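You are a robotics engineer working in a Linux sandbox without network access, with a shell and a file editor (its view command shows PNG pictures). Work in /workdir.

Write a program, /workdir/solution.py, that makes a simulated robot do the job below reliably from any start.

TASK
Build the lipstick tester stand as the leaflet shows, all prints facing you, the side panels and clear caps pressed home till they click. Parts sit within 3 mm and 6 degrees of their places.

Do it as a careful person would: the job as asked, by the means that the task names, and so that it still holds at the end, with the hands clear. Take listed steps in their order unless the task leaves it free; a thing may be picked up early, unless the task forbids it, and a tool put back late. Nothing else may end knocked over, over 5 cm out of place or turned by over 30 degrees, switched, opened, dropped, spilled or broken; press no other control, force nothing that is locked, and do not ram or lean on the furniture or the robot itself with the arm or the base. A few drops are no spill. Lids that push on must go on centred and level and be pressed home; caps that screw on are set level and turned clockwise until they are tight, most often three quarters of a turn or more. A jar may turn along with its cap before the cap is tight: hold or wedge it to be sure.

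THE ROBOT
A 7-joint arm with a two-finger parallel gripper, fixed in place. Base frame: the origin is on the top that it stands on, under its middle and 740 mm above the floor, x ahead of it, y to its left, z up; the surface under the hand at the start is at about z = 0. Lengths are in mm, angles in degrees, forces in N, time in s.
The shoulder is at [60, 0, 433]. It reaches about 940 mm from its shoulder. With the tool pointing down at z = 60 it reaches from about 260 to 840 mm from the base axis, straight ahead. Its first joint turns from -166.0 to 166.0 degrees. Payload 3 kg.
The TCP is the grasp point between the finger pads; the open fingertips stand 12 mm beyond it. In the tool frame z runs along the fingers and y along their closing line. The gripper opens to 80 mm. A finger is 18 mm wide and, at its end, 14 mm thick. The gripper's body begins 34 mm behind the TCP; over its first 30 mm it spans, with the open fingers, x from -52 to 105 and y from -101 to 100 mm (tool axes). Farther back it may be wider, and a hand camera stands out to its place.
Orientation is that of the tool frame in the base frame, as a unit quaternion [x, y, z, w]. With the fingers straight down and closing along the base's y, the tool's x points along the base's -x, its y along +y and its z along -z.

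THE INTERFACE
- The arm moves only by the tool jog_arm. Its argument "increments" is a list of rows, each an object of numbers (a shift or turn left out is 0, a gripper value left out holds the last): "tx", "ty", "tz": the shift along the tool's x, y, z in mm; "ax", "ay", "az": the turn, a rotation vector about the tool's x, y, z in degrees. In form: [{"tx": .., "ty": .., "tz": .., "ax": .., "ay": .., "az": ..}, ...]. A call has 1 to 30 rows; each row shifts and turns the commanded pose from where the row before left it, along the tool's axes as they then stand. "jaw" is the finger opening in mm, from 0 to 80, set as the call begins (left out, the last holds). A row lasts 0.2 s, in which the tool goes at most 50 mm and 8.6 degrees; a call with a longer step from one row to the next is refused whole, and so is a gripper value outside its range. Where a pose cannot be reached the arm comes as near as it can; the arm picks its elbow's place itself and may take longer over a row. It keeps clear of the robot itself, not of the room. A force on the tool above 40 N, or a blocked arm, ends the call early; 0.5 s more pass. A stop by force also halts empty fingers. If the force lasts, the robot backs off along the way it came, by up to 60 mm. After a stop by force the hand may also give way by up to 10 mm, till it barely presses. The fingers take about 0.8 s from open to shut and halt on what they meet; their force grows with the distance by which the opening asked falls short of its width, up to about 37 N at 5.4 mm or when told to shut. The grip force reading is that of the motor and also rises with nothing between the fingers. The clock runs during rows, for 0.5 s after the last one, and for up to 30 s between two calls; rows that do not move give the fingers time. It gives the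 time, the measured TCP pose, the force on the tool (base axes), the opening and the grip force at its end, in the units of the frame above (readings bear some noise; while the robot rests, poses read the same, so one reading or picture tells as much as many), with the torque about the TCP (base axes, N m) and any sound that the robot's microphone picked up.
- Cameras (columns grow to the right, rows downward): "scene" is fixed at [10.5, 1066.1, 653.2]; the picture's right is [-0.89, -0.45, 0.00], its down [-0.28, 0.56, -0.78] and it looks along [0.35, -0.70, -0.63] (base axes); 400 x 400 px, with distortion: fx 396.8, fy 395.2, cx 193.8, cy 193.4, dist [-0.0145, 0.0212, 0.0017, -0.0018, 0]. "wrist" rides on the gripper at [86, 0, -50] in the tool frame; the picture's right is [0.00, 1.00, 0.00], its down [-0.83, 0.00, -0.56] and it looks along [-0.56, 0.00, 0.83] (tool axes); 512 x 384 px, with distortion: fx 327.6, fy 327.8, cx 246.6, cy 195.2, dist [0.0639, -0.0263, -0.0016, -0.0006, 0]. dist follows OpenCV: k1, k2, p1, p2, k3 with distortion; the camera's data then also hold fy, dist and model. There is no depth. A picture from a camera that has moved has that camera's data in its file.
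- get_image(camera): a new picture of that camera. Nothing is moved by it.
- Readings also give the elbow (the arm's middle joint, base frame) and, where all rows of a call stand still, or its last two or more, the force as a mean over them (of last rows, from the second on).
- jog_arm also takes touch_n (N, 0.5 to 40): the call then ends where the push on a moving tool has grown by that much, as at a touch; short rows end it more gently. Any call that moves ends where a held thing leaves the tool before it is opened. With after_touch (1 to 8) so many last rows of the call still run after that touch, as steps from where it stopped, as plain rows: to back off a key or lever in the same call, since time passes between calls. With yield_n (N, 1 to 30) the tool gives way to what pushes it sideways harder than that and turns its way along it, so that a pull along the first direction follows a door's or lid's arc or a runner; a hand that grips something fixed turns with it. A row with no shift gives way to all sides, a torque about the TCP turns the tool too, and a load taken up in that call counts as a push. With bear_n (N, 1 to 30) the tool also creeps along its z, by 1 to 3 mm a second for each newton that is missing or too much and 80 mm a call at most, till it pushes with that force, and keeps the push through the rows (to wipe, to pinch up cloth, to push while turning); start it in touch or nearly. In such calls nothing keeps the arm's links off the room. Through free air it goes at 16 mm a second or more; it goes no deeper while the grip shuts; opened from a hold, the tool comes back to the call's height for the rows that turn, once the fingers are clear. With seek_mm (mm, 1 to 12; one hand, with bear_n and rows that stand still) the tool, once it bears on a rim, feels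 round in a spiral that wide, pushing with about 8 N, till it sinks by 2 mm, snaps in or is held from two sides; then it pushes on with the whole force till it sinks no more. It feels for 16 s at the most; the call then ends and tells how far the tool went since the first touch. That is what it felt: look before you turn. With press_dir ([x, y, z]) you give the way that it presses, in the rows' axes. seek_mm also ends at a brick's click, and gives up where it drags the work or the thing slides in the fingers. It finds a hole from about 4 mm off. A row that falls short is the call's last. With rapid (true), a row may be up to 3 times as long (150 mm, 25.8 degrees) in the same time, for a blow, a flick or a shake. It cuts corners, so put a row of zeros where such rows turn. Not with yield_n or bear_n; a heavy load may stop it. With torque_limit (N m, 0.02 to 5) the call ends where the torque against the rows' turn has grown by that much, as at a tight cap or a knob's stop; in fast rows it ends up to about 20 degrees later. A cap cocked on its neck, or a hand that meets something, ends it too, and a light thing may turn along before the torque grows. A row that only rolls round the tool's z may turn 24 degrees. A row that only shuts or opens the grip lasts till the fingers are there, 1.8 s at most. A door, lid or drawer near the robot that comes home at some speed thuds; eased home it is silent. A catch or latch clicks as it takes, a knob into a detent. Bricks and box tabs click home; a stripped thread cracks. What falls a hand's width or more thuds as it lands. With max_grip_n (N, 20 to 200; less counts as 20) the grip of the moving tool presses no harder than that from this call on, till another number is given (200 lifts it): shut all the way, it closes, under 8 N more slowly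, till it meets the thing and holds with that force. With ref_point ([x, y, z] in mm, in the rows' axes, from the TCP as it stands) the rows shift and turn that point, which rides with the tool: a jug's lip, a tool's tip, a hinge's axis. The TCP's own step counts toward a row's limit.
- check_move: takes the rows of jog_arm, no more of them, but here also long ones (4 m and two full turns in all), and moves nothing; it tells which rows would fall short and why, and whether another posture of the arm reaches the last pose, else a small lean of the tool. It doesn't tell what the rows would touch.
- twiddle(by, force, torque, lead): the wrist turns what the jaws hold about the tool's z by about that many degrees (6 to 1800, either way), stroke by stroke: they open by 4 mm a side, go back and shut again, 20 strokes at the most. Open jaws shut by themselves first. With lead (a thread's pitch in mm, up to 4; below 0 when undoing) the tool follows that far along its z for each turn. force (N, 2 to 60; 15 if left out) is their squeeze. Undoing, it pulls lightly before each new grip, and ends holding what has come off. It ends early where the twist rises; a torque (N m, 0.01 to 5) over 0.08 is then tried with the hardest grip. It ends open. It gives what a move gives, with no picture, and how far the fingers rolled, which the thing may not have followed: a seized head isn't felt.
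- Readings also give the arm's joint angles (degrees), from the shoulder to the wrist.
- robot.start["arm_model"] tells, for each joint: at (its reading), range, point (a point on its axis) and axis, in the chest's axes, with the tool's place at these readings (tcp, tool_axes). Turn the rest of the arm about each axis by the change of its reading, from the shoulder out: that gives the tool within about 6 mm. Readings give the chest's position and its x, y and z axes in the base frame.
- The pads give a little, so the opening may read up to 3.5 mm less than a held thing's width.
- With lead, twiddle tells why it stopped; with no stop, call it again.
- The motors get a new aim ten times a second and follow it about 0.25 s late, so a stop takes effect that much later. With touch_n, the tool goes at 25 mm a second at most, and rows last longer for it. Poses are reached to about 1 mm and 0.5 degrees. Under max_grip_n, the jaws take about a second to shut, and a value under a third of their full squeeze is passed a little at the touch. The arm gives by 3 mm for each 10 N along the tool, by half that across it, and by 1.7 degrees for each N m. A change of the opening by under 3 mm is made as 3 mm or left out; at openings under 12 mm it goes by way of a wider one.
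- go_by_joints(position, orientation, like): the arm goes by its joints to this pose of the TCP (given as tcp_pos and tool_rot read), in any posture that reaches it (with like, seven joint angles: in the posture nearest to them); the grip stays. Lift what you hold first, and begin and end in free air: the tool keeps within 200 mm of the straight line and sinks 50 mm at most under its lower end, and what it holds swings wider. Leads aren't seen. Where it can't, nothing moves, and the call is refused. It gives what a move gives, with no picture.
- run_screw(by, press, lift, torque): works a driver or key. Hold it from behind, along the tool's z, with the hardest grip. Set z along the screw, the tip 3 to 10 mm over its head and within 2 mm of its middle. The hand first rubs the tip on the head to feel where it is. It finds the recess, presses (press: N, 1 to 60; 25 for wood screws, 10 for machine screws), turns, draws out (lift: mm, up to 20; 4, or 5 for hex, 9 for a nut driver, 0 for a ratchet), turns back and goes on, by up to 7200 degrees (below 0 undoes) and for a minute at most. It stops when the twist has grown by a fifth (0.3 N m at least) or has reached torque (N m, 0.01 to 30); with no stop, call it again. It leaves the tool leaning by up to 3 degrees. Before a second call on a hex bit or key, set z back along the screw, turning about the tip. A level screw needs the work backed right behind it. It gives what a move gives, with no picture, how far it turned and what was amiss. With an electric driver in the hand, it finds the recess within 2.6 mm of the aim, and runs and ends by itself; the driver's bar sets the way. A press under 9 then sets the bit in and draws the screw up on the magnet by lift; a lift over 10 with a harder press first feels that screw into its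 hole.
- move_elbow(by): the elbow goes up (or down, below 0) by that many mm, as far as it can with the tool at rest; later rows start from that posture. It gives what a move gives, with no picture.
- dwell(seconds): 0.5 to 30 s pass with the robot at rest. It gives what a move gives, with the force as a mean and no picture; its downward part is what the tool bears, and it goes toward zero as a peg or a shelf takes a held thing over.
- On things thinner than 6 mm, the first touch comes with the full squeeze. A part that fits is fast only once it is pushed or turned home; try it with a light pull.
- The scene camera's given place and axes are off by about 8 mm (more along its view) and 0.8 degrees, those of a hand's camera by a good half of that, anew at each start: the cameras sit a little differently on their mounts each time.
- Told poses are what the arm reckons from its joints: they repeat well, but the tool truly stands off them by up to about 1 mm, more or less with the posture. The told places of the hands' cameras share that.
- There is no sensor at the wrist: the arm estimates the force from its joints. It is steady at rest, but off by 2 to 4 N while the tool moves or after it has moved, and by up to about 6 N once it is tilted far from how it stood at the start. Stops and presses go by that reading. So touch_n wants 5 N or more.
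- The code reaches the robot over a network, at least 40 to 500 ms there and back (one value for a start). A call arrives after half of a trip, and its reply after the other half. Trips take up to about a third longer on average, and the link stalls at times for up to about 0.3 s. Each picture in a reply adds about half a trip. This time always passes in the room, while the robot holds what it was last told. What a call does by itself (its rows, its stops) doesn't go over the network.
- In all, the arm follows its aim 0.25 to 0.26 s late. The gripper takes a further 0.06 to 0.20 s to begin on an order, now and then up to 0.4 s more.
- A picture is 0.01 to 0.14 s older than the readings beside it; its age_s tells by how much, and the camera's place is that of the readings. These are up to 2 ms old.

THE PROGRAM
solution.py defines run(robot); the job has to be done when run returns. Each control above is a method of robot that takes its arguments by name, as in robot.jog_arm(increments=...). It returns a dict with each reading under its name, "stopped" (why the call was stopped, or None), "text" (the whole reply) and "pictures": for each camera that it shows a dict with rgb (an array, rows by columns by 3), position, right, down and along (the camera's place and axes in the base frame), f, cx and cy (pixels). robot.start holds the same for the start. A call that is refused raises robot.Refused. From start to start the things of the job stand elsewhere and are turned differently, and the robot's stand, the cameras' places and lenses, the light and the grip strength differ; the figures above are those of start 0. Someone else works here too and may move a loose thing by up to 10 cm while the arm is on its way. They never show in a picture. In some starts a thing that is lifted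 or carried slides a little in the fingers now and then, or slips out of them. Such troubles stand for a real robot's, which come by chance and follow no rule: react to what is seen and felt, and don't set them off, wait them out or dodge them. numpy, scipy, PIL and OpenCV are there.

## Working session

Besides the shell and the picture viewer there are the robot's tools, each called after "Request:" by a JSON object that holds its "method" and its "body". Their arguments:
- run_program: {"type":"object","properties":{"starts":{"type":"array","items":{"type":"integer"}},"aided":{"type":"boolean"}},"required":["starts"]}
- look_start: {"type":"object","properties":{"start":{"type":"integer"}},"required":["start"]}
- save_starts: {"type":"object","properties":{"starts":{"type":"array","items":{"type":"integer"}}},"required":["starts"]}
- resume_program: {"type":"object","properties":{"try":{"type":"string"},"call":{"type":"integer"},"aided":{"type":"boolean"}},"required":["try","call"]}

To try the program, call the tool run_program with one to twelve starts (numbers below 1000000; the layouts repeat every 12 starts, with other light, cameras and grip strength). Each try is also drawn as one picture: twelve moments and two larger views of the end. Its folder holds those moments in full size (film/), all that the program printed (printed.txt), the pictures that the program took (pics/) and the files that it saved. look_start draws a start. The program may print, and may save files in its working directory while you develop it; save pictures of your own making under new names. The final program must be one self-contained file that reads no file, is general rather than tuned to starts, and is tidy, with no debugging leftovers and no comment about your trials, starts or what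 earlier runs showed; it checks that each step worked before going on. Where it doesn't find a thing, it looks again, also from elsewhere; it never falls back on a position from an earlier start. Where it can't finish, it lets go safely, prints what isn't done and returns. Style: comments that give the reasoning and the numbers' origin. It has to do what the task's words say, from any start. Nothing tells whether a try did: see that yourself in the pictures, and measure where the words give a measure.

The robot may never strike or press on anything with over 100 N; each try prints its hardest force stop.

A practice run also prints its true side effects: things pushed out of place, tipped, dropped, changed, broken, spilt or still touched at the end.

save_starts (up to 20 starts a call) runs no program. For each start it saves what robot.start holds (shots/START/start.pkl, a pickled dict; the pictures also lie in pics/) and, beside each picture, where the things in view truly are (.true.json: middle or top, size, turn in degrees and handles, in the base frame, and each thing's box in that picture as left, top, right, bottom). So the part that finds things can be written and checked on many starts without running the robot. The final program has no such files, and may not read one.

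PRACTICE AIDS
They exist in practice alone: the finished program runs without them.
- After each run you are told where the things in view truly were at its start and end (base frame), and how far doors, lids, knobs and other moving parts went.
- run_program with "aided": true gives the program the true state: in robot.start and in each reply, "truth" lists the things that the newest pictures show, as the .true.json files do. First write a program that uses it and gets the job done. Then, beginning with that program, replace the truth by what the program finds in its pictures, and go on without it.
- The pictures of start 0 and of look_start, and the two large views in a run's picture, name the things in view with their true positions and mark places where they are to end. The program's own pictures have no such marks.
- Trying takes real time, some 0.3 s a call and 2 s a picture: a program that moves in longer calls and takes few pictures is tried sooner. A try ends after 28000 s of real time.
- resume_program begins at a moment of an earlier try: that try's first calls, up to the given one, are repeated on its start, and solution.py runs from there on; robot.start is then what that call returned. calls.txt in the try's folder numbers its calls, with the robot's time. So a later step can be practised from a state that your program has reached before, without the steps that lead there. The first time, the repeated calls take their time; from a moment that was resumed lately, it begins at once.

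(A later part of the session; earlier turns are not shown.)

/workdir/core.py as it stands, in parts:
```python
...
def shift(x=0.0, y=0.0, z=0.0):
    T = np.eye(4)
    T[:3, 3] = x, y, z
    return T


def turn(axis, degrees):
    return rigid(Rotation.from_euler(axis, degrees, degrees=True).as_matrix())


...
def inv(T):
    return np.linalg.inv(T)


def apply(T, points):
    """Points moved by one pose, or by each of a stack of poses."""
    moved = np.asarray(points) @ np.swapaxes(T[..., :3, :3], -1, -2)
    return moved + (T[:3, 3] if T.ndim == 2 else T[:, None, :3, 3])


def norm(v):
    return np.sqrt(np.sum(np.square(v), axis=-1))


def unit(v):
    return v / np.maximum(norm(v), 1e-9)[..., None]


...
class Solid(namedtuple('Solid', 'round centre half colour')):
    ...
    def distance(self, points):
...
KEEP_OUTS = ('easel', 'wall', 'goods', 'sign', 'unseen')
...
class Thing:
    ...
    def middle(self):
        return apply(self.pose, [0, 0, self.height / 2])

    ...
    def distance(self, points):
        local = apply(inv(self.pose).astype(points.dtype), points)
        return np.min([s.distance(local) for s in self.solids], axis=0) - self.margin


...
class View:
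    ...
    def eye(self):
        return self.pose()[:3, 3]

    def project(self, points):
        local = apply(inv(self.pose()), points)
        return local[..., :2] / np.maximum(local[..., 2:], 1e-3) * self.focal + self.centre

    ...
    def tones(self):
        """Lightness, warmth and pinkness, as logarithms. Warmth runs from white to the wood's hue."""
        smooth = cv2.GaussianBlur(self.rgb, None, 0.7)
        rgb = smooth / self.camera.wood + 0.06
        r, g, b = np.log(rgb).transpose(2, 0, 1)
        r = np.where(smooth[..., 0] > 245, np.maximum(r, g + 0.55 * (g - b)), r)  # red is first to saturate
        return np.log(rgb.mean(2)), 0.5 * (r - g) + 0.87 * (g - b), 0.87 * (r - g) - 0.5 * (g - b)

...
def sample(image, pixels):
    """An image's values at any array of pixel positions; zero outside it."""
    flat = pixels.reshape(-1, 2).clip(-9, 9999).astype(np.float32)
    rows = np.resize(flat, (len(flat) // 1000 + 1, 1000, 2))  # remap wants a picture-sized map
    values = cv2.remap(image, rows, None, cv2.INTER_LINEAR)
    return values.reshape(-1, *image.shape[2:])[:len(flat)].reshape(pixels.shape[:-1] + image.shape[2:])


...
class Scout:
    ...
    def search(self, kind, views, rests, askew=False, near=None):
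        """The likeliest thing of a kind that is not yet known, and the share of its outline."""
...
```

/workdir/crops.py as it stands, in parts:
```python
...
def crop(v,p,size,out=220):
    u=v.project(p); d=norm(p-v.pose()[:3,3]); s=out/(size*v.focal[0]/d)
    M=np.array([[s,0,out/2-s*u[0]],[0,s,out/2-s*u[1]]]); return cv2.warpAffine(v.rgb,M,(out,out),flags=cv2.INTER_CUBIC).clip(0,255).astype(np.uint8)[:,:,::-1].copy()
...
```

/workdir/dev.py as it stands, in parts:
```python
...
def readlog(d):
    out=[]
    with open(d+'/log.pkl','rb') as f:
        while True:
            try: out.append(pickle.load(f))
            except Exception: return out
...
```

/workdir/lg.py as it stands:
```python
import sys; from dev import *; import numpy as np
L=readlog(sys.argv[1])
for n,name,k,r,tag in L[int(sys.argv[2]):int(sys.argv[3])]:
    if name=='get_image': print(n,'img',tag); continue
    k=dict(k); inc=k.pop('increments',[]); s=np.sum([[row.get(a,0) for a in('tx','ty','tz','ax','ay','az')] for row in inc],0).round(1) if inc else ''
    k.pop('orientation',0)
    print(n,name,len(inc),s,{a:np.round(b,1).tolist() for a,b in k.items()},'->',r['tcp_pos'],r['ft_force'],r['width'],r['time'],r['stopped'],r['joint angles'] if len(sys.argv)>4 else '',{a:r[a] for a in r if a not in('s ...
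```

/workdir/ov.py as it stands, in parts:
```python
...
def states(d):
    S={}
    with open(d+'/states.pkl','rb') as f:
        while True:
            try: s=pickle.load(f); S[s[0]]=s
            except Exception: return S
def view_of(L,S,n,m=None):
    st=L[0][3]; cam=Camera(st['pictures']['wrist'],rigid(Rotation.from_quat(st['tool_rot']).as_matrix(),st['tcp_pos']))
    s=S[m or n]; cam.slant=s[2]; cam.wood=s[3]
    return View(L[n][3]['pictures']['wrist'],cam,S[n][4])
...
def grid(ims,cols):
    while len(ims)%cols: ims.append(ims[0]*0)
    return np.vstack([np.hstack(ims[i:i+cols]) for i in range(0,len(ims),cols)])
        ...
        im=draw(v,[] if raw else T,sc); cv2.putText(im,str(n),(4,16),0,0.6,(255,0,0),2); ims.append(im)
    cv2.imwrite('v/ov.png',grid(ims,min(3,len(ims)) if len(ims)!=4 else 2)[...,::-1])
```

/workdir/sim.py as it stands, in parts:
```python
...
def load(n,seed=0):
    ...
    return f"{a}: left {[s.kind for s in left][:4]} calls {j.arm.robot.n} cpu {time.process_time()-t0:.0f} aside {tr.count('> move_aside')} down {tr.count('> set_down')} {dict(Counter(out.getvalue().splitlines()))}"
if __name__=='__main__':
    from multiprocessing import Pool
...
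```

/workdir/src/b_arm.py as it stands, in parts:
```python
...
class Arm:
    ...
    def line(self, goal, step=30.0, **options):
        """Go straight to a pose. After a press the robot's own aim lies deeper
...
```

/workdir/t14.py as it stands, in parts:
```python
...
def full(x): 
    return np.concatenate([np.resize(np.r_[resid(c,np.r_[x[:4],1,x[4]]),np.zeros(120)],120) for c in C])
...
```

View /workdir/runs/029_start3/film.png

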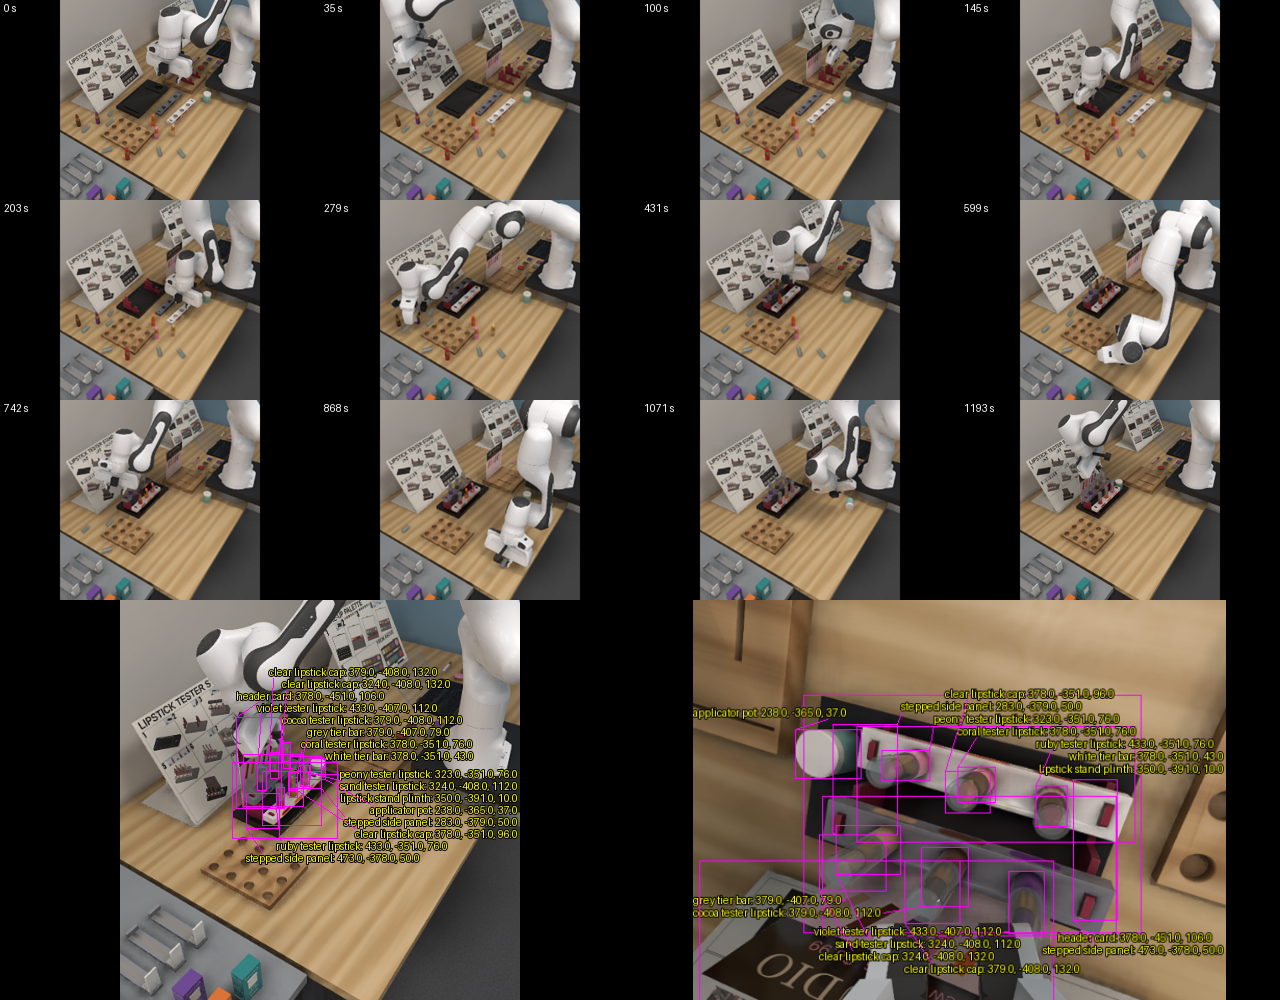

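```bash
cd /workdir; cat tr.sh; grep -n "mount seat\|^.\{16\} *!" runs/029_start2/trace.txt | cut -c1-150
```

```text
# short trace: tr.sh DIR from to
awk -v a=${2:-0} -v b=${3:-99999} '$1>=a && $1<=b' $1/trace.txt | grep -v ' fit \| refine \|facing\|> inspect\|> pick\|> check_stand\|gauge V[0-9]* -> False\|there V[0-9]* -> True\|> verify\|> insert\|> overview' | sed 's/  */ /g' | cut -c1-${4:-150}
46:  57   105   25   ! plan NoWay no grasp of the coral has room
47:  57   105   25  ! move_aside NoWay no grasp of the coral has room
84: 107   224   50 > mount seat:panel(-124,-12)
100: 152   311   58 > mount seat:panel(66,-12)
116: 174   348   59 > mount seat:white(-28,-40)
134: 200   399   65 > mount seat:grey(-28,16)
150: 222   440   70 > mount seat:violet(-82,16)
166: 250   494   77 > mount seat:cocoa(-28,16)
182: 274   540   82 > mount seat:sand(26,16)
201: 301   589   89 > mount seat:ruby(-82,-40)
217: 334   654   97 > mount seat:coral(-28,-40)
231: 356   694  102 > mount seat:peony(26,-40)
247: 381   742  108 > mount seat:cap(-82,16)
273: 435   852  119 > mount seat:cap(-28,16)
305: 513  1013  145  ! insert Trouble it does not go in
306: 513  1013  145 ! mount Trouble it does not go in
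309: 521  1031  147 > mount seat:cap(26,16)
325: 553  1091  156  ! inspect Lost the cap is not where it should be
326: 553  1091  156 ! mount Lost the cap is not where it should be
329: 564  1110  159 > mount seat:cap(-82,-40)
342: 595  1178  166 > mount seat:cap(-28,-40)
372: 651  1296  182 > mount seat:cap(26,-40)
393: 705  1415  196 > mount seat:cap(-28,16)
405: 734  1481  204 > mount seat:cap(26,16)
413: 745  1503  207  ! pick Lost the cap is not where it should be
414: 745  1503  207 ! mount Lost the cap is not where it should be
417: 758  1528  211 > mount seat:cap(26,16)
429: 789  1594  218 > mount seat:pot(112,-26)
443: 818  1651  226 > mount seat:card(-28,60)
463: 849  1705  232  ! verify Lost the card is not where it should be
464: 849  1705  232 ! mount Lost the card is not where it should be
474: 900  1794  249 ! find_again Trouble the card is not to be seen
475: 900  1794  249 > mount seat:card(-28,60)
481: 919  1826  254  ! inspect Trouble there is no place to look from
482: 919  1826  254 ! mount Trouble there is no place to look from
483: 919  1826  254 > mount seat:card(-28,60)
485: 919  1826  254  ! inspect Trouble there is no place to look from
486: 919  1826  254 ! mount Trouble there is no place to look from
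487: 919  1826  254 > mount seat:card(-28,60)
489: 919  1826  254  ! inspect Trouble there is no place to look from
490: 919  1826  254 ! mount Trouble there is no place to look from
491: 919  1826  254 > mount seat:card(-28,60)
493: 919  1826  254  ! inspect Trouble there is no place to look from
494: 919  1826  254 ! mount Trouble there is no place to look from
495: 919  1826  254 > mount seat:card(-28,60)
497: 919  1826  254  ! inspect Trouble there is no place to look from
498: 919  1826  254 ! mount Trouble there is no place to look from
```

```bash
cd /workdir; sed -n '273,328p;393,480p' runs/029_start2/trace.txt | sed 's/  */ /g' | cut -c1-210
```

```text
 435 852 119 > mount seat:cap(-28,16)
 435 852 119 > inspect cap(592.8 330.3 10.4 top>-28 t90)
 438 855 120 refine cap(592.8 330.3 10.4 top>-28 t90) [V438] -> 0.32 now cap(592.8 330.7 10.4 top>-27 t90)
 438 855 120 facing cap(592.8 330.7 10.4 top>-27 t90) V438 0.41
 444 868 122 refine cap(592.8 330.7 10.4 top>-27 t90) [V438 V444] -> 0.39 now cap(592.7 330.1 10.4 top>-27 t90)
 444 868 122 facing cap(592.7 330.1 10.4 top>-27 t90) V438 0.34
 444 868 122 facing cap(592.7 330.1 10.4 top>-27 t90) V444 0.42
 447 872 122 refine cap(592.7 330.1 10.4 top>-27 t90) [V438 V444 V447] -> 0.43 now cap(592.6 329.9 10.4 top>-26 t90)
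 447 872 122 facing cap(592.6 329.9 10.4 top>-26 t90) V438 0.34
 447 872 122 facing cap(592.6 329.9 10.4 top>-26 t90) V444 0.43
 447 872 122 facing cap(592.6 329.9 10.4 top>-26 t90) V447 0.54
 447 872 122 refine tray(712.0 358.0 0.0 y135.0) [V438 V444 V447] -> 0.34 now tray(708.2 360.5 0.0 y135.1)
 447 872 126 plan cap(592.6 329.9 10.4 top>-26 t90) (629.8 96.8 110.0 y-140.7) 55 [cocoa(629.8 96.8 74.5 y-140.7)] 9 -> [way(c5.5 grasp(-7 0 22 lean93 c5.5) yaw43 tilt6 slack28 o61) (385.8 412.4 10.3 top>60 t90
 447 872 126 > pick cap(592.6 329.9 10.4 top>-26 t90) way(c5.5 grasp(-7 0 22 lean93 c5.5) yaw43 tilt6 slack28 o61) [V438 V444 V447]
 452 885 127 refine cap(592.6 329.9 10.4 top>-26 t90) [V452] -> 0.43 now cap(592.6 330.4 10.4 top>-27 t90)
 456 893 127 > set_down (385.8 412.4 10.3 top>60 t90)
 461 904 128 feel_in (396.8 431.3 17.0 y-50.3 t174.4) 0.00 -> [-0.60 False]
 463 907 128 > inspect cap(385.8 412.4 10.3 top>60 t90)
 466 911 129 refine cap(385.8 412.4 10.3 top>60 t90) [V466] -> 0.42 now cap(385.0 413.8 10.3 top>60 t90)
 466 911 129 plan cap(385.0 413.8 10.3 top>60 t90) (629.8 96.8 110.0 y-140.7) 55 [cocoa(629.8 96.8 74.5 y-140.7)] 25 -> [way(c1.0 grasp(-6 0 28 lean45 c1.0) yaw60 tilt45 o33) (629.8 96.8 110.0 y-140.7)]
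 466 911 129 > pick cap(385.0 413.8 10.3 top>60 t90) way(c1.0 grasp(-6 0 28 lean45 c1.0) yaw60 tilt45 o33) [V466]
 471 921 130 refine cap(385.0 413.8 10.3 top>60 t90) [V471] -> 0.35 now cap(384.9 413.0 10.3 top>60 t90)
 475 929 130 > insert seat:cap(-28,16)
 480 940 133 stand_is_there V480 -> True
 481 944 133 feel_in (632.3 91.3 138.0 top>114 t135) 21 -> [39.80 False]
 482 945 133 > check_stand 
 489 958 136 refine plinth(597.3 91.5 -0.0 y-140.7) [V489] -> 0.28 now plinth(597.1 91.6 -0.0 y-140.7)
 493 966 137 refine plinth(597.3 91.5 -0.0 y-140.7) [V493] -> 0.57 now plinth(597.4 91.8 -0.0 y-140.7)
 500 985 140 feel_in (632.3 91.4 138.0 top>114 t135) 21 -> [39.60 False]
 501 986 140 > check_stand 
 507 997 142 refine plinth(597.4 91.6 -0.0 y-140.7) [V507] -> 0.50 now plinth(597.3 91.5 -0.0 y-140.7)
 512 1011 145 feel_in (632.3 91.4 138.0 top>114 t135) 21 -> [39.70 False]
 513 1013 145 ! insert Trouble it does not go in
 513 1013 145 ! mount Trouble it does not go in
 513 1013 145 > set_down (384.9 413.0 10.3 top>60 t90)
 519 1028 147 feel_in (399.0 437.2 16.3 top>-120 t135) 0.00 -> [2.96 False]
 521 1031 147 > mount seat:cap(26,16)
 521 1031 147 > inspect cap(543.7 485.4 10.4 top>82 t90)
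 525 1037 148 refine cap(543.7 485.4 10.4 top>82 t90) [V525] -> 0.30 now cap(543.1 485.4 10.4 top>82 t90)
 525 1037 148 facing cap(543.1 485.4 10.4 top>82 t90) V525 0.39
 530 1046 150 refine cap(543.1 485.4 10.4 top>82 t90) [V525 V530] -> 0.38 now cap(543.0 485.2 10.4 top>82 t90)
 530 1046 150 facing cap(543.0 485.2 10.4 top>82 t90) V525 0.39
 530 1046 150 facing cap(543.0 485.2 10.4 top>82 t90) V530 1.02
 530 1046 150 refine cap(631.5 546.5 10.3 top>-122 t90) [V525 V530] -> 0.43 now cap(631.1 546.1 10.3 top>-122 t90)
 530 1046 153 plan cap(543.0 485.2 10.4 top>82 t90) (588.1 62.7 110.0 y-140.7) 55 [sand(588.1 62.7 74.5 y-140.7)] 9 -> [way(c1.7 grasp(-6 0 22 lean70 c1.6) yaw82 tilt20 o33) (460.9 255.8 10.3 top>30 t90)]
 530 1046 153 > pick cap(543.0 485.2 10.4 top>82 t90) way(c1.7 grasp(-6 0 22 lean70 c1.6) yaw82 tilt20 o33) [V525 V530]
 536 1060 154 refine cap(543.0 485.2 10.4 top>82 t90) [V536] -> 0.40 now cap(543.0 484.8 10.4 top>82 t90)
 540 1068 154 > set_down (460.9 255.8 10.3 top>30 t90)
 545 1080 155 feel_in (479.9 266.8 16.0 y-150.0 t160.0) 0.00 -> [0.09 False]
 547 1083 155 > inspect cap(460.9 255.8 10.3 top>30 t90)
 549 1085 155 refine cap(460.9 255.8 10.3 top>30 t90) [V549] -> 0.05 now cap(460.2 255.0 10.3 top>29 t90)
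 553 1091 156 refine cap(460.9 255.8 10.3 top>30 t90) [V549 V553] -> 0.13 now cap(458.4 257.6 10.3 top>30 t90)
 553 1091 156 ! inspect Lost the cap is not where it should be
 553 1091 156 ! mount Lost the cap is not where it should be
 553 1091 156 > find_again cap [[479.8, 266.8, 10.4]]
 564 1110 159 search cap [V555 V559 V564] arr -> [cap(492.2 290.5 10.3 top>-150 t90) 0.47]
 705 1415 196 > mount seat:cap(-28,16)
 705 1415 196 > inspect cap(492.0 291.4 10.3 top>-150 t90)
 708 1419 196 refine cap(492.0 291.4 10.3 top>-150 t90) [V708] -> 0.44 now cap(491.2 291.1 10.3 top>-150 t90)
 708 1419 196 facing cap(491.2 291.1 10.3 top>-150 t90) V708 -1.04
 708 1419 196 refine cap(453.4 269.1 10.3 top>30 t90) [V708] -> 0.44 now cap(453.4 269.1 10.3 top>30 t90)
 708 1419 197 plan cap(453.4 269.1 10.3 top>30 t90) (629.9 96.8 110.0 y-140.7) 55 [cocoa(629.9 96.8 74.5 y-140.7)] 9 -> [way(c1.0 grasp(-6 0 28 lean45 c1.0) yaw30 tilt45 o33) (629.9 96.8 110.0 y-140.7)]
 708 1419 197 > pick cap(453.4 269.1 10.3 top>30 t90) way(c1.0 grasp(-6 0 28 lean45 c1.0) yaw30 tilt45 o33) [V708]
 714 1431 198 refine cap(453.4 269.1 10.3 top>30 t90) [V714] -> 0.44 now cap(454.0 268.9 10.3 top>30 t90)
 718 1439 198 > insert seat:cap(-28,16)
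 724 1454 203 stand_is_there V724 -> True
 725 1460 203 feel_in (632.4 91.3 138.0 top>114 t135) 21 -> [1.60 True]
 727 1464 203 > press cap(629.9 96.8 110.0 y-140.7)
 734 1481 204 > mount seat:cap(26,16)
 734 1481 204 > inspect cap(386.0 413.2 10.3 top>60 t90)
 737 1486 205 refine cap(386.0 413.2 10.3 top>60 t90) [V737] -> 0.39 now cap(384.7 412.5 10.3 top>60 t90)
 737 1486 205 facing cap(384.7 412.5 10.3 top>60 t90) V737 -1.07
 737 1486 205 refine cap(406.7 450.4 10.3 top>-120 t90) [V737] -> 0.39 now cap(406.6 450.4 10.3 top>-120 t90)
 737 1486 205 plan cap(406.6 450.4 10.3 top>-120 t90) (588.1 62.6 110.0 y-140.7) 55 [sand(588.1 62.6 74.5 y-140.7)] 9 -> [way(c8.0 grasp(-6 0 28 lean50 c1.1) yaw-120 tilt40 o33) (588.1 62.6 110.0 y-140.7)]
 737 1486 205 > pick cap(406.6 450.4 10.3 top>-120 t90) way(c8.0 grasp(-6 0 28 lean50 c1.1) yaw-120 tilt40 o33) [V737]
 745 1503 207 refine cap(406.6 450.4 10.3 top>-120 t90) [V745] -> 0.02 now cap(406.0 450.9 10.3 top>-120 t90)
 745 1503 207 ! pick Lost the cap is not where it should be
 745 1503 207 ! mount Lost the cap is not where it should be
 745 1503 207 > find_again cap [[395.7, 431.5, 10.3]]
 758 1528 211 search cap [V750 V754 V758] arr -> [cap(460.5 498.2 10.3 top>-137 t90) 0.43]
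 758 1528 211 > mount seat:cap(26,16)
 758 1528 211 > inspect cap(460.5 498.2 10.3 top>-137 t90)
 761 1532 211 refine cap(460.5 498.2 10.3 top>-137 t90) [V761] -> 0.23 now cap(459.7 498.0 10.3 top>-136 t90)
 761 1532 211 facing cap(459.7 498.0 10.3 top>-136 t90) V761 1.41
 761 1532 212 plan cap(459.7 498.0 10.3 top>-136 t90) (588.1 62.6 110.0 y-140.7) 55 [sand(588.1 62.6 74.5 y-140.7)] 9 -> [way(c5.1 grasp(-6 0 28 lean50 c1.1) yaw-136 tilt40 o33) (588.1 62.6 110.0 y-140.7)]
 761 1532 212 > pick cap(459.7 498.0 10.3 top>-136 t90) way(c5.1 grasp(-6 0 28 lean50 c1.1) yaw-136 tilt40 o33) [V761]
 767 1544 213 refine cap(459.7 498.0 10.3 top>-136 t90) [V767] -> 0.44 now cap(459.9 498.7 10.3 top>-137 t90)
 771 1552 213 > insert seat:cap(26,16)
 778 1567 217 stand_is_there V778 -> True
 779 1574 217 feel_in (590.7 57.0 138.0 top>114 t130) 21 -> [1.40 True]
 781 1577 217 > press cap(588.1 62.6 110.0 y-140.7)
 789 1594 218 > clear_back 
 789 1594 218 > mount seat:pot(112,-26)
 789 1594 218 > inspect pot(322.8 250.6 0.0 y-55.1)
 792 1598 218 refine pot(322.8 250.6 0.0 y-55.1) [V792] -> 0.50 now pot(322.7 251.1 0.0 y-55.1)
 792 1598 219 plan pot(322.7 251.1 0.0 y-55.1) (494.3 41.4 10.0 y-140.7) 30 [] 9 -> [way(c0.0 grasp(0 0 40 lean0 c0.0) yaw-40 tilt0 o52) (494.3 41.4 10.0 y-140.7)]
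 792 1598 219 > pick pot(322.7 251.1 0.0 y-55.1) way(c0.0 grasp(0 0 40 lean0 c0.0) yaw-40 tilt0 o52) [V792]
 801 1618 221 refine pot(322.7 251.1 0.0 y-55.1) [V801] -> 0.54 now pot(322.4 250.8 0.0 y-55.1)
 805 1625 221 > insert seat:pot(112,-26)
 810 1635 224 stand_is_there V810 -> True
 811 1640 224 feel_in (494.3 41.4 50.0 y-140.7 t180.0) 10 -> [0.00 True]
 813 1643 224 > verify pot(494.3 41.4 10.0 y-140.7)
 813 1643 224 > check_stand pot(494.3 41.4 10.0 y-140.7) []
 818 1651 226 refine plinth(597.4 91.5 -0.0 y-140.7) [V818] -> 0.56 now plinth(597.4 91.6 -0.0 y-140.7)
 818 1651 226 fit pot(493.4 41.9 10.0 y-140.7) 0.58
 818 1651 226 > clear_back 
 818 1651 226 > mount seat:card(-28,60)
 818 1651 226 > inspect card(429.5 -134.0 4.0 y-137.5)
 821 1656 227 refine card(429.5 -134.0 4.0 y-137.5) [V821] -> 0.73 now card(430.7 -132.7 4.0 y-137.1)
 821 1656 227 plan card(430.7 -132.7 4.0 y-137.1) (657.4 63.1 6.0 y-140.7) 34 [] 9 -> [way(c0.0 grasp(28 0 182 lean0 c0.0) yaw43 tilt1 o15) (657.4 63.1 6.0 y-140.7)]
 821 1656 227 > pick card(430.7 -132.7 4.0 y-137.1) way(c0.0 grasp(28 0 182 lean0 c0.0) yaw43 tilt1 o15) [V821]
 826 1665 228 refine card(430.7 -132.7 4.0 y-137.1) [V826] -> 0.47 now card(430.3 -132.5 4.0 y-137.0)
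 826 1665 228 refine card(430.3 -132.5 4.0 y-137.0) [V821 V826] -> 0.63 now card(430.4 -132.5 4.0 y-137.0)
 830 1673 228 > insert seat:card(-28,60)
 834 1679 229 stand_is_there V834 -> True
 835 1683 229 feel_in (635.8 45.4 188.0 y-140.7 t180.0) 14 -> [0.40 True]
 837 1686 229 > verify card(657.4 63.1 6.0 y-140.7)
 837 1686 229 > check_stand card(657.4 63.1 6.0 y-140.7) []
 842 1693 230 refine plinth(597.4 91.5 -0.0 y-140.7) [V842] -> 0.63 now plinth(597.7 91.7 -0.0 y-140.6)
 842 1693 230 fit card(660.8 58.8 6.0 y-139.8) 0.49
 842 1693 230 > check_stand card(657.6 63.3 6.0 y-140.7) [V842]
 846 1700 232 refine plinth(597.6 91.6 -0.0 y-140.7) [V846] -> 0.59 now plinth(597.5 91.6 -0.0 y-140.7)
 846 1700 232 fit card(660.7 59.4 6.0 y-140.6) 0.53
 846 1700 232 > check_stand card(657.6 63.2 6.0 y-140.7) [V842 V846]
 849 1705 232 refine plinth(597.5 91.6 -0.0 y-140.7) [V849] -> 0.58 now plinth(597.6 91.5 -0.0 y-140.7)
 849 1705 232 fit card(659.7 60.6 6.0 y-140.6) 0.56
 849 1705 232 ! verify Lost the card is not where it should be
 849 1705 232 ! mount Lost the card is not where it should be
 849 1705 232 > find_again card [[657.6, 63.2, 106.0]]
 860 1725 236 search card [V851 V856 V860] arr -> [card(738.2 93.4 4.0 y-57.9) 0.08]
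 860 1725 236 search card [V851 V856 V860] arr -> [card(681.4 93.5 59.1 top>-69 t45) 0.08]
 860 1725 236 > overview 460 70
 877 1752 240 search card [V863 V866 V869 V871 V874 V877] arr -> [card(1107.8 116.5 4.0 y45.0) 0.14]
 877 1752 241 search card [V863 V866 V869 V871 V874 V877] arr -> [card(1110.6 130.4 26.0 y49.6 t12.8) 0.14]
 877 1752 241 > overview 360 70
 900 1794 248 search card [V882 V886 V889 V893 V897 V900] arr -> [card(229.0 -162.6 1.5 top>123 t90) 0.02]
 900 1794 249 search card [V882 V886 V889 V893 V897 V900] arr -> [card(1026.2 19.0 96.7 top>47 t73) 0.05]
 900 1794 249 ! find_again Trouble the card is not to be seen
 900 1794 249 > mount seat:card(-28,60)
 900 1794 249 > find_again card []
 900 1794 249 > overview 460 70
 919 1826 253 search card [V904 V907 V910 V913 V916 V919] arr -> [card(1010.2 45.8 4.0 y-97.4) 0.03]
 919 1826 254 search card [V904 V907 V910 V913 V916 V919] arr -> [card(1099.5 169.2 93.2 top>-73 t41) 0.20]
 919 1826 254 > inspect card(1099.5 169.2 93.2 top>-73 t41)
```

```bash
cd /workdir; python lg.py runs/029_start2 829 838 | cut -c1-260; grep -n "mount seat:card" -A22 runs/029_start3/trace.txt | sed 's/  */ /g' | cut -c1-200; grep -n "pot" runs/029_start3/trace.txt | sed 's/  */ /g' | cut -c1-200
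```

```text
829 jog_arm 2 [0. 0. 0. 0. 0. 0.] {'jaw': 0.0, 'max_grip_n': 200} -> [411.7, -154.1, 186.4] [0.4, 0.3, 0.4] 2.7 1671.4 None  {}
830 jog_arm 2 [  0.    0.4 -20.    0.    0.    0. ] {} -> [412.0, -154.0, 206.0] [0.8, -0.2, -2.8] 2.7 1672.8 None  {}
831 jog_arm 2 [  0.2   0.9 -45.    0.1   0.1  -0.1] {} -> [411.1, -153.7, 251.8] [1.7, -0.2, -1.8] 2.7 1675.2 None  {}
832 go_by_joints 0  {'position': [635.8, 45.4, 222.0], 'like': [4.5, 22.8, -0.0, 121.5, 0.0, 35.7, -34.8]} -> [635.9, 46.0, 222.0] [0.1, -1.5, -0.5] 2.7 1677.4 None  {}
833 jog_arm 1 [ 0.5 -0.4  0.  -0.1 -0.   0.1] {} -> [635.7, 45.2, 222.1] [0.3, -1.6, -0.5] 2.7 1678.7 None  {}
834 img 
835 jog_arm 16 [ 0.  0. 40.  0.  0.  0.] {'touch_n': 5} -> [635.7, 44.8, 188.4] [1.0, -0.4, 2.2] 2.7 1683.4 stopped in row 15: the force on the tool changed by as much as was asked; the commanded pose now lies on the row's line, as far along as the tool got  {
836 jog_arm 2 [ 0. -0.  0.  0.  0.  0.] {'jaw': 14.7} -> [635.7, 44.7, 188.3] [1.1, -0.7, 1.8] 14.6 1685.0 None  {}
837 jog_arm 2 [ -0.   -0.1 -33.9   0.    0.    0. ] {} -> [635.8, 44.6, 222.3] [0.1, 0.1, -0.8] 14.6 1686.4 None  {}
375: 701 1147 193 > mount seat:card(-28,60)
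376- 701 1147 193 > inspect card(78.7 -363.4 4.0 y179.6)
377- 704 1152 194 refine card(78.7 -363.4 4.0 y179.6) [V704] -> 0.73 now card(78.0 -363.0 4.0 y179.5)
378- 704 1152 194 plan card(78.0 -363.0 4.0 y179.5) (378.1 -450.8 6.0 y-179.5) 34 [] 9 -> [way(c0.3 grasp(28 0 182 lean0 c0.0) yaw-1 tilt1 o15) (378.1 -450.8 6.0 y-179.5)]
379- 704 1152 194 > pick card(78.0 -363.0 4.0 y179.5) way(c0.3 grasp(28 0 182 lean0 c0.0) yaw-1 tilt1 o15) [V704]
380- 709 1159 196 refine card(78.0 -363.0 4.0 y179.5) [V709] -> 0.28 now card(76.9 -362.6 4.0 y179.5)
381- 709 1159 196 refine card(76.9 -362.6 4.0 y179.5) [V704 V709] -> 0.54 now card(77.9 -362.5 4.0 y179.5)
382- 713 1164 196 > insert seat:card(-28,60)
383- 717 1173 199 stand_is_there V717 -> True
384- 720 1181 199 feel_in (350.1 -451.0 188.0 y-179.5 t180.0) 14 -> [-0.20 True]
385- 722 1183 199 > verify card(378.1 -450.8 6.0 y-179.5)
386- 722 1183 199 > check_stand card(378.1 -450.8 6.0 y-179.5) []
387- 727 1188 200 refine plinth(349.1 -391.0 0.0 y-179.5) [V727] -> 0.62 now plinth(349.3 -390.8 0.0 y-179.5)
388- 727 1188 200 fit card(377.8 -451.5 6.0 y-179.6) 0.60
389- 727 1188 200 > check_stand 
390- 729 1190 200 refine plinth(349.2 -390.9 0.0 y-179.5) [V729] -> 0.40 now plinth(348.8 -391.5 0.0 y-179.4)
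391- 732 1193 201 refine plinth(349.2 -390.9 0.0 y-179.5) [V732] -> 0.55 now plinth(349.3 -390.5 0.0 y-179.6)
21: 55 63 14 search pot [V11 V14 V18 V21 V24 V28] arr -> [pot(177.3 -99.4 -0.0 y164.5) 0.53]
35: 55 63 23 is_barred pot(177.3 -99.4 -0.0 y164.5) -> False
343: 623 1024 172 > mount seat:pot(112,-26)
344: 623 1024 172 > inspect pot(177.3 -99.4 -0.0 y164.5)
345: 627 1030 173 refine pot(177.3 -99.4 -0.0 y164.5) [V627] -> 0.44 now pot(176.9 -99.9 -0.0 y164.5)
346: 627 1030 175 plan pot(176.9 -99.9 -0.0 y164.5) (237.2 -365.8 10.0 y-179.6) 30 [] 9 -> [way(c3.2 grasp(0 0 40 lean38 c2.3) yaw-0 tilt38 o52) (606.1 0.4 0.0 y0.0)]
347: 627 1030 175 > pick pot(176.9 -99.9 -0.0 y164.5) way(c3.2 grasp(0 0 40 lean38 c2.3) yaw-0 tilt38 o52) [V627]
348: 632 1038 175 refine pot(176.9 -99.9 -0.0 y164.5) [V632] -> 0.58 now pot(176.5 -100.0 -0.0 y164.5)
350: 637 1046 176 ! set_down Lost the pot is not where it should be
351: 637 1046 176 ! mount Lost the pot is not where it should be
352: 637 1046 176 > find_again pot [[175.8, -100.2, 82.6] [176.0, -100.0, 59.9]]
353: 649 1065 181 search pot [V642 V646 V649] arr -> [pot(184.5 -77.1 20.0 top>23 t90) 0.64]
354: 649 1065 181 > mount seat:pot(112,-26)
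355: 649 1065 181 > inspect pot(184.5 -77.1 20.0 top>23 t90)
356: 654 1072 182 refine pot(184.5 -77.1 20.0 top>23 t90) [V654] -> 0.58 now pot(184.5 -76.8 20.0 top>23 t90)
357: 654 1072 183 plan pot(184.5 -76.8 20.0 top>23 t90) (237.2 -365.8 10.0 y-179.6) 30 [] 9 -> [way(c2.8 grasp(0 0 40 lean38 c2.3) yaw23 tilt52 o52) (606.1 0.4 0.0 y0.0)]
358: 654 1072 183 > pick pot(184.5 -76.8 20.0 top>23 t90) way(c2.8 grasp(0 0 40 lean38 c2.3) yaw23 tilt52 o52) [V654]
359: 658 1077 183 refine pot(184.5 -76.8 20.0 top>23 t90) [V658] -> 0.53 now pot(183.8 -77.6 20.0 top>23 t90)
362: 671 1102 186 > inspect pot(606.1 0.4 0.0 y0.0)
363: 676 1107 187 refine pot(606.1 0.4 0.0 y0.0) [V676] -> 0.56 now pot(606.2 0.1 0.0 y0.0)
364: 676 1107 188 plan pot(606.2 0.1 0.0 y0.0) (237.2 -365.8 10.0 y-179.6) 30 [] 25 -> [way(c0.0 grasp(0 0 40 lean0 c0.0) yaw-60 tilt0 o52) (237.2 -365.8 10.0 y-179.6)]
365: 676 1107 188 > pick pot(606.2 0.1 0.0 y0.0) way(c0.0 grasp(0 0 40 lean0 c0.0) yaw-60 tilt0 o52) [V676]
366: 684 1120 189 refine pot(606.2 0.1 0.0 y0.0) [V684] -> 0.41 now pot(606.0 0.5 0.0 y0.0)
367: 688 1126 189 > insert seat:pot(112,-26)
370: 697 1144 192 > verify pot(237.2 -365.8 10.0 y-179.6)
371: 697 1144 192 > check_stand pot(237.2 -365.8 10.0 y-179.6) []
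373: 701 1147 193 fit pot(237.8 -365.0 10.0 y-179.5) 0.47
```

```bash
cd /workdir; cat > crop.py <<'E'
# crop.py DIR x y z scale n n n...
import ov,dev,cv2,sys,numpy as np
from core import *
d=sys.argv[1]; P=np.array(list(map(float,sys.argv[2:5]))); sc=float(sys.argv[5]); L=dev.readlog(d); S=ov.states(d); ims=[]
for n in map(int,sys.argv[6:]):
    v=ov.view_of(L,S,n); p=v.project(P); k=sc*norm(P-v.eye())/200
    M=np.array([[k,0,200-k*p[0]],[0,k,200-k*p[1]]]); im=cv2.warpAffine(v.rgb.astype(np.uint8),M,(400,400),flags=cv2.INTER_CUBIC); cv2.putText(im,str(n),(3,14),0,0.5,(255,255,0)); ims.append(im)
cv2.imwrite('v/ov.png',ov.grid(ims,min(3,len(ims)))[...,::-1])
E
python crop.py runs/029_start2 612 320 10 3.5 438 444 447
```

```text
(no output)
```

View /workdir/v/ov.png

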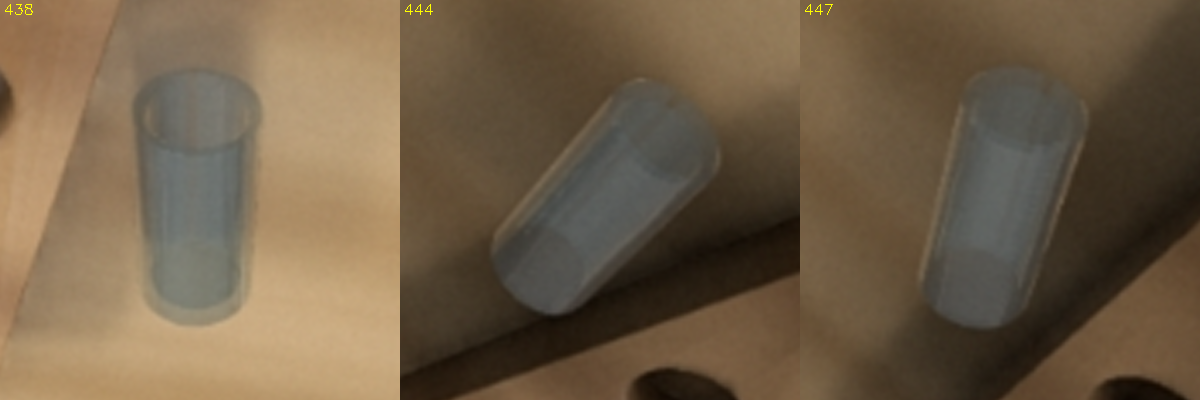

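```bash
cd /workdir; cat > capdata.py <<'E'
# labelled close views of lying caps at their start places
import glob,re,json,pickle,ov,dev,numpy as np,collections
from core import *
truth=collections.defaultdict(list)
for f in glob.glob('shots/*/pics/*.true.json'):
    j=json.load(open(f)); s=int(f.split('/')[1])%12
    for t in (j if isinstance(j,list) else j.get('things',[])):
        if 'cap' in t['name'] and t['tilt']>80: truth[s].append((np.array(t['centre']),t['yaw']))
rows=[]
for d in sorted(glob.glob('runs/02[6-9]_*')+glob.glob('runs/0[3-9]*_*')):
    s=int(d.split('start')[1])%12; last={}
    try: lines=open(d+'/trace.txt').read().splitlines()
    except Exception: continue
    for l in lines:
        m=re.search(r'facing cap\((\S+) (\S+) (\S+) top>(\S+) t90\) V(\d+) (\S+)',l)
        if m: last[int(m[5])]=[float(x) for x in (m[1],m[2],m[3],m[4],m[6])]
    if not last: continue
    L=dev.readlog(d); S=ov.states(d)
    for n,(x,y,z,h,e) in last.items():
        pose=shift(x,y,z)@turn('z',h)@turn('y',90); cap=Thing('cap',pose); v=ov.view_of(L,S,n)
        others=[Thing(k,p) for k,p in S[n][1] if k not in KEEP_OUTS]; others=[o for o in others if not(o.kind=='cap' and norm(o.middle()-cap.middle())<12)]
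        lab=0
        for c,yaw in truth[s]:
            if norm(c-cap.middle())<7: lab=np.sign(np.cos(np.radians(yaw-h)))
        v.rgb=v.rgb.astype(np.float16); rows.append(dict(d=d,s=s,n=n,cap=cap,v=v,others=[o for o in others if o.distance(cap.middle())<200],lab=lab,e=e,h=h))
for r in rows:
    if not r['lab']:
        same=[o for o in rows if o['s']==r['s'] and norm(o['cap'].middle()-r['cap'].middle())<7]
        vote=sum(o['e']*abs(o['e'])*np.sign(np.cos(np.radians(o['h']-r['h']))) for o in same)
        r['guess']=np.sign(vote) if abs(vote)>0.9 else 0
pickle.dump(rows,open('capdata.pkl','wb'))
print(len(rows),sum(r['lab']!=0 for r in rows))
print(np.round(sorted(r['e']*r['lab'] for r in rows if r['lab']),2)); print(np.round(sorted(r['e']*r['guess'] for r in rows if not r['lab']),2))
E
python capdata.py
```

```text
181 87
[-0.87 -0.73 -0.54 -0.44 -0.43 -0.34 -0.33 -0.25 -0.24 -0.19 -0.04  0.01
  0.01  0.02  0.04  0.05  0.07  0.11  0.16  0.18  0.22  0.28  0.31  0.34
  0.35  0.36  0.39  0.41  0.44  0.44  0.45  0.48  0.49  0.51  0.55  0.55
  0.57  0.6   0.61  0.65  0.65  0.65  0.69  0.71  0.74  0.76  0.8   0.82
  0.84  0.87  0.89  0.91  0.91  0.92  0.93  0.95  1.02  1.02  1.03  1.03
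  1.05  1.06  1.06  1.07  1.09  1.1   1.12  1.12  1.13  1.13  1.15  1.15
  1.18  1.19  1.19  1.2   1.21  1.23  1.24  1.29  1.29  1.3   1.3   1.31
  1.41  1.58  1.78]
[ 0.    0.    0.   -0.   -0.   -0.   -0.   -0.    0.    0.    0.    0.
 -0.   -0.   -0.    0.   -0.   -0.    0.   -0.   -0.    0.   -0.   -0.
  0.17  0.33  0.34  0.39  0.42  0.44  0.45  0.45  0.61  0.66  0.73  0.74
  0.78  0.78  0.8   0.81  0.83  0.85  0.85  0.86  0.87  0.89  0.89  0.91
  0.92  0.92  0.92  0.92  0.93  0.93  0.94  0.95  0.95  0.95  0.98  1.
  1.01  1.02  1.04  1.04  1.04  1.06  1.07  1.08  1.12  1.12  1.13  1.13
  1.17  1.21  1.22  1.22  1.22  1.22  1.24  1.25  1.27  1.27  1.28  1.29
  1.29  1.3   1.33  1.36  1.41  1.45  1.49  1.52  1.55  1.68]
```

```bash
cd /workdir; cat > capview.py <<'E'
import pickle,numpy as np,cv2,ov,sys
from core import *
rows=pickle.load(open('capdata.pkl','rb'))
def canon(r,k=3):
    """picture on the plane through the axis, near end up"""
    cap,v=r['cap'],r['v']; eye=apply(inv(cap.pose),v.eye()); near_top=eye[2]>21.9
    z=np.arange(-20,64,1/k); z=z[::-1] if near_top else z
    P=z[:,None,None]*Z+np.arange(-17,17,1/k)[:,None]*unit(np.cross(eye,Z))
    im=sample(v.rgb.astype(np.float32),v.project(apply(cap.pose,P)))
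    lab=r['lab'] or r['guess']
    return im,(lab>0)==near_top,np.degrees(np.arcsin(abs(unit(eye-21.9*Z)[2])))
if __name__=='__main__':
    R=sorted([r for r in rows if r['lab']],key=lambda r:r['e']*r['lab']); ims=[]
    for r in R[:24]+R[-12:]:
        im,lid,a=canon(r); im=(im*min(2,150/im.mean())).clip(0,255).astype(np.uint8).copy()
        cv2.putText(im,'%s %.1f %d'%('L' if lid else 'M',r['e']*r['lab'],a),(1,12),0,0.45,(0,0,255)); ims.append(im)
    cv2.imwrite('v/ov.png',ov.grid(ims,12)[...,::-1])
E
python capview.py
```

```text
(no output)
```

View /workdir/v/ov.png

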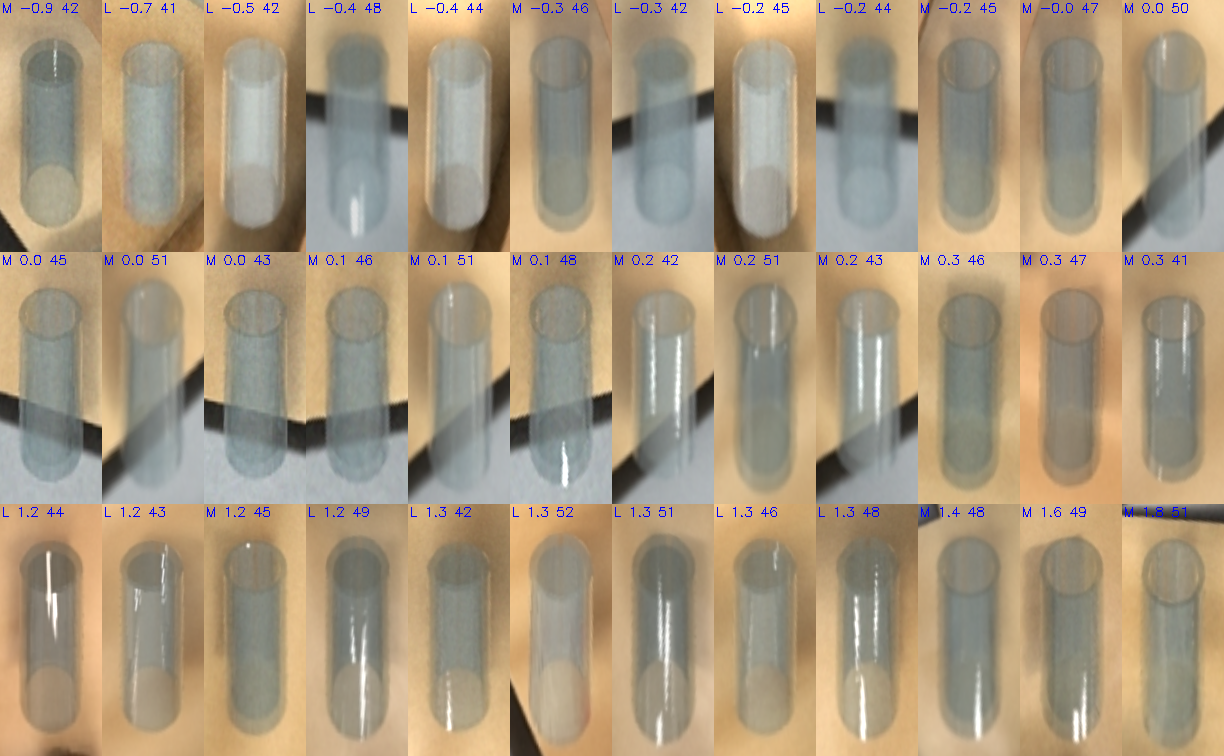

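```bash
cd /workdir; cat > capf.py <<'E'
import pickle,numpy as np,cv2,ov,sys
from core import *
rows=[r for r in pickle.load(open('capdata.pkl','rb')) if r['lab'] or r['guess']]
def prof(r):
    cap,v=r['cap'],r['v']; v.rgb=v.rgb.astype(np.float32); eye=apply(inv(cap.pose),v.eye()); top=eye[2]>21.9
    up=unit(eye*(X+Y)); side=np.cross(Z,up); a=np.radians(np.linspace(-45,45,13))[:,None]
    out=[]
    for z,sg in (((43.8 if top else 0),-1),((43.8 if top else 0),1),((0 if top else 43.8),-1),((0 if top else 43.8),1)):
        P=z*Z+np.arange(4,16.01,0.5)[:,None,None]*(sg*np.cos(a)*up+np.sin(a)*side)
        t=sample(np.dstack(v.tones[:2]),v.project(apply(cap.pose,P))); t=t-t.mean(0); out.append(np.median(t,1))
    return np.array(out),((r['lab'] or r['guess'])>0)==top,top
D=[prof(r) for r in rows]; Pf=np.array([d[0] for d in D]); lid=np.array([d[1] for d in D])
pickle.dump((Pf,lid,[(r['d'],r['n'],r['s'],r['e']*(r['lab'] or r['guess'])) for r in rows]),open('capf.pkl','wb'))
im=np.full((700,1200,3),255,np.uint8)
for k in range(4):
  for c in range(2):
    for p,l in zip(Pf,lid):
        pts=np.c_[k*300+np.arange(25)*11+10,175+350*c-p[k,:,c]*(500 if c==0 else 900)].astype(np.int32); cv2.polylines(im,[pts],False,(0,0,255) if l else (255,0,0),1)
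cv2.imwrite('v/ov.png',im); print(len(lid),lid.sum())
E
python capf.py
```

```text
157 82
```

View /workdir/v/ov.png

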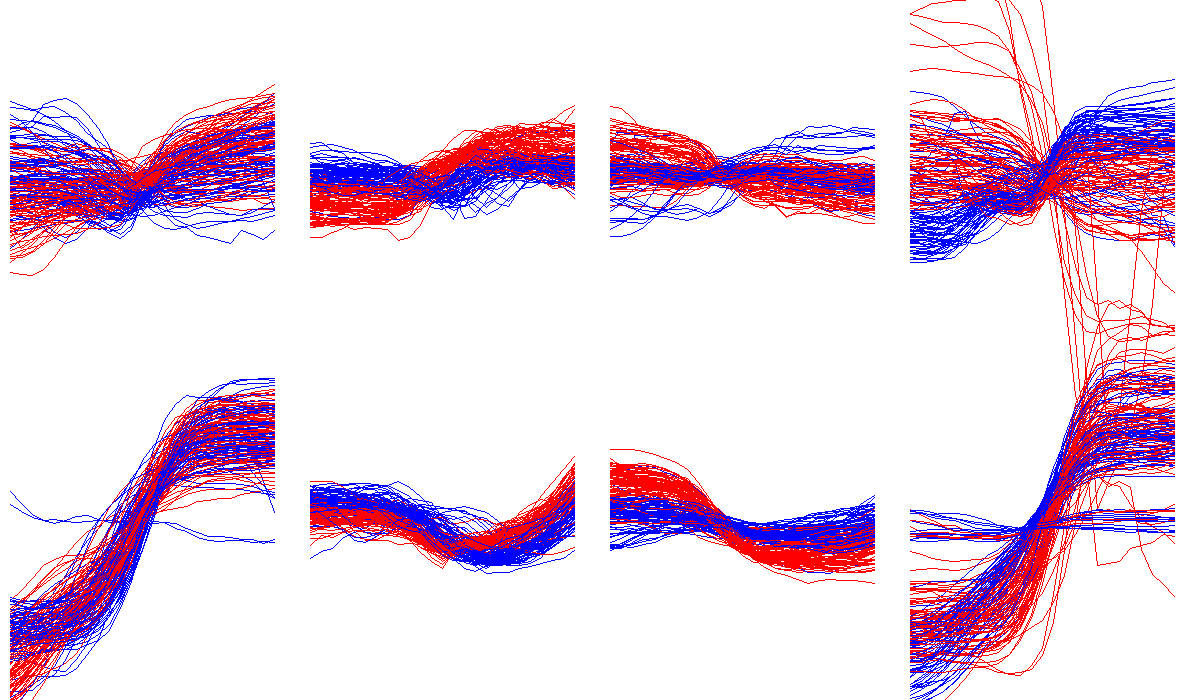

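```bash
cd /workdir; cat > capg.py <<'E'
import pickle,numpy as np,cv2
Pf,lid,info=pickle.load(open('capf.pkl','rb')); r=np.arange(4,16.01,0.5); y=np.where(lid,1,-1)
def m(k,c,a,b): return Pf[:,k,(r>=a)&(r<=b),c].mean(1)
res=[]
for k in range(4):
  for c in range(2):
    for a in (4,5,6,7):
      for b in (8,8.5,9,9.5,10,11,12):
        for w in (1,2):
          f=m(k,c,b,b+w)-m(k,c,a,a+1.5); d=(f[lid].mean()-f[~lid].mean())/np.sqrt((f[lid].var()+f[~lid].var())/2); res.append((abs(d),k,c,a,b,w))
res.sort(reverse=True)
for k in range(4):
  for c in range(2): print([x for x in res if x[1:3]==(k,c)][0])
f1=m(1,0,8.5,10.5)-m(1,0,5,6.5); f2=m(2,1,4,6)-m(2,1,11,13); f3=m(1,1,9,11)-m(1,1,4,6.5); f4=m(0,0,8.5,9.5)-m(0,0,6,7.5)
im=np.full((600,1200,3),255,np.uint8)
for j,g in enumerate((f2,f3,f4)):
  for a,b,l in zip(f1,g,lid): cv2.circle(im,(int(150+400*j+a*1500),int(350-b*2000)),3,(0,0,255) if l else (255,0,0),-1)
  cv2.line(im,(150+400*j,0),(150+400*j,600),(0,0,0))
cv2.line(im,(0,350),(1200,350),(0,0,0)); cv2.imwrite('v/ov.png',im)
for F in (np.c_[f1],np.c_[f1,f2],np.c_[f1,f2,f3],np.c_[f1,f2,f3,f4]):
    A=np.c_[F,np.ones(len(F))]; w=np.linalg.lstsq(A,y,rcond=None)[0]; s=A@w*y; print(w.round(2),np.sort(s)[:10].round(2),[info[i][:2] for i in np.argsort(s)[:3]])
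E
python capg.py
```

```text
(np.float32(1.5260077), 0, 0, 5, 8, 1)
(np.float32(0.9901462), 0, 1, 4, 8, 1)
(np.float32(3.4928684), 1, 0, 6, 9, 1)
(np.float32(2.207817), 1, 1, 7, 12, 2)
(np.float32(0.9521086), 2, 0, 4, 9.5, 1)
(np.float32(2.6292284), 2, 1, 6, 9.5, 1)
(np.float32(1.5715333), 3, 0, 4, 8.5, 1)
(np.float32(1.6982638), 3, 1, 4, 8, 1)
[20.95 -0.27] [-0.77 -0.61 -0.55 -0.13 -0.12 -0.07  0.01  0.07  0.13  0.14] [('runs/027_start5', 98), ('runs/027_start7', 87), ('runs/027_start5', 102)]
[15.78  8.78 -0.65] [-1.07 -0.76 -0.38 -0.14  0.14  0.2   0.21  0.21  0.21  0.28] [('runs/027_start5', 98), ('runs/027_start5', 102), ('runs/027_start7', 87)]
[16.68  7.75  4.6  -0.46] [-1.07 -0.72 -0.27 -0.13 -0.01  0.14  0.15  0.25  0.28  0.28] [('runs/027_start5', 98), ('runs/027_start5', 102), ('runs/027_start7', 87)]
[16.14  6.94  3.6   1.98 -0.42] [-1.05 -0.79 -0.2  -0.09 -0.07  0.07  0.12  0.19  0.2   0.25] [('runs/027_start5', 98), ('runs/027_start5', 102), ('runs/027_start7', 87)]
```

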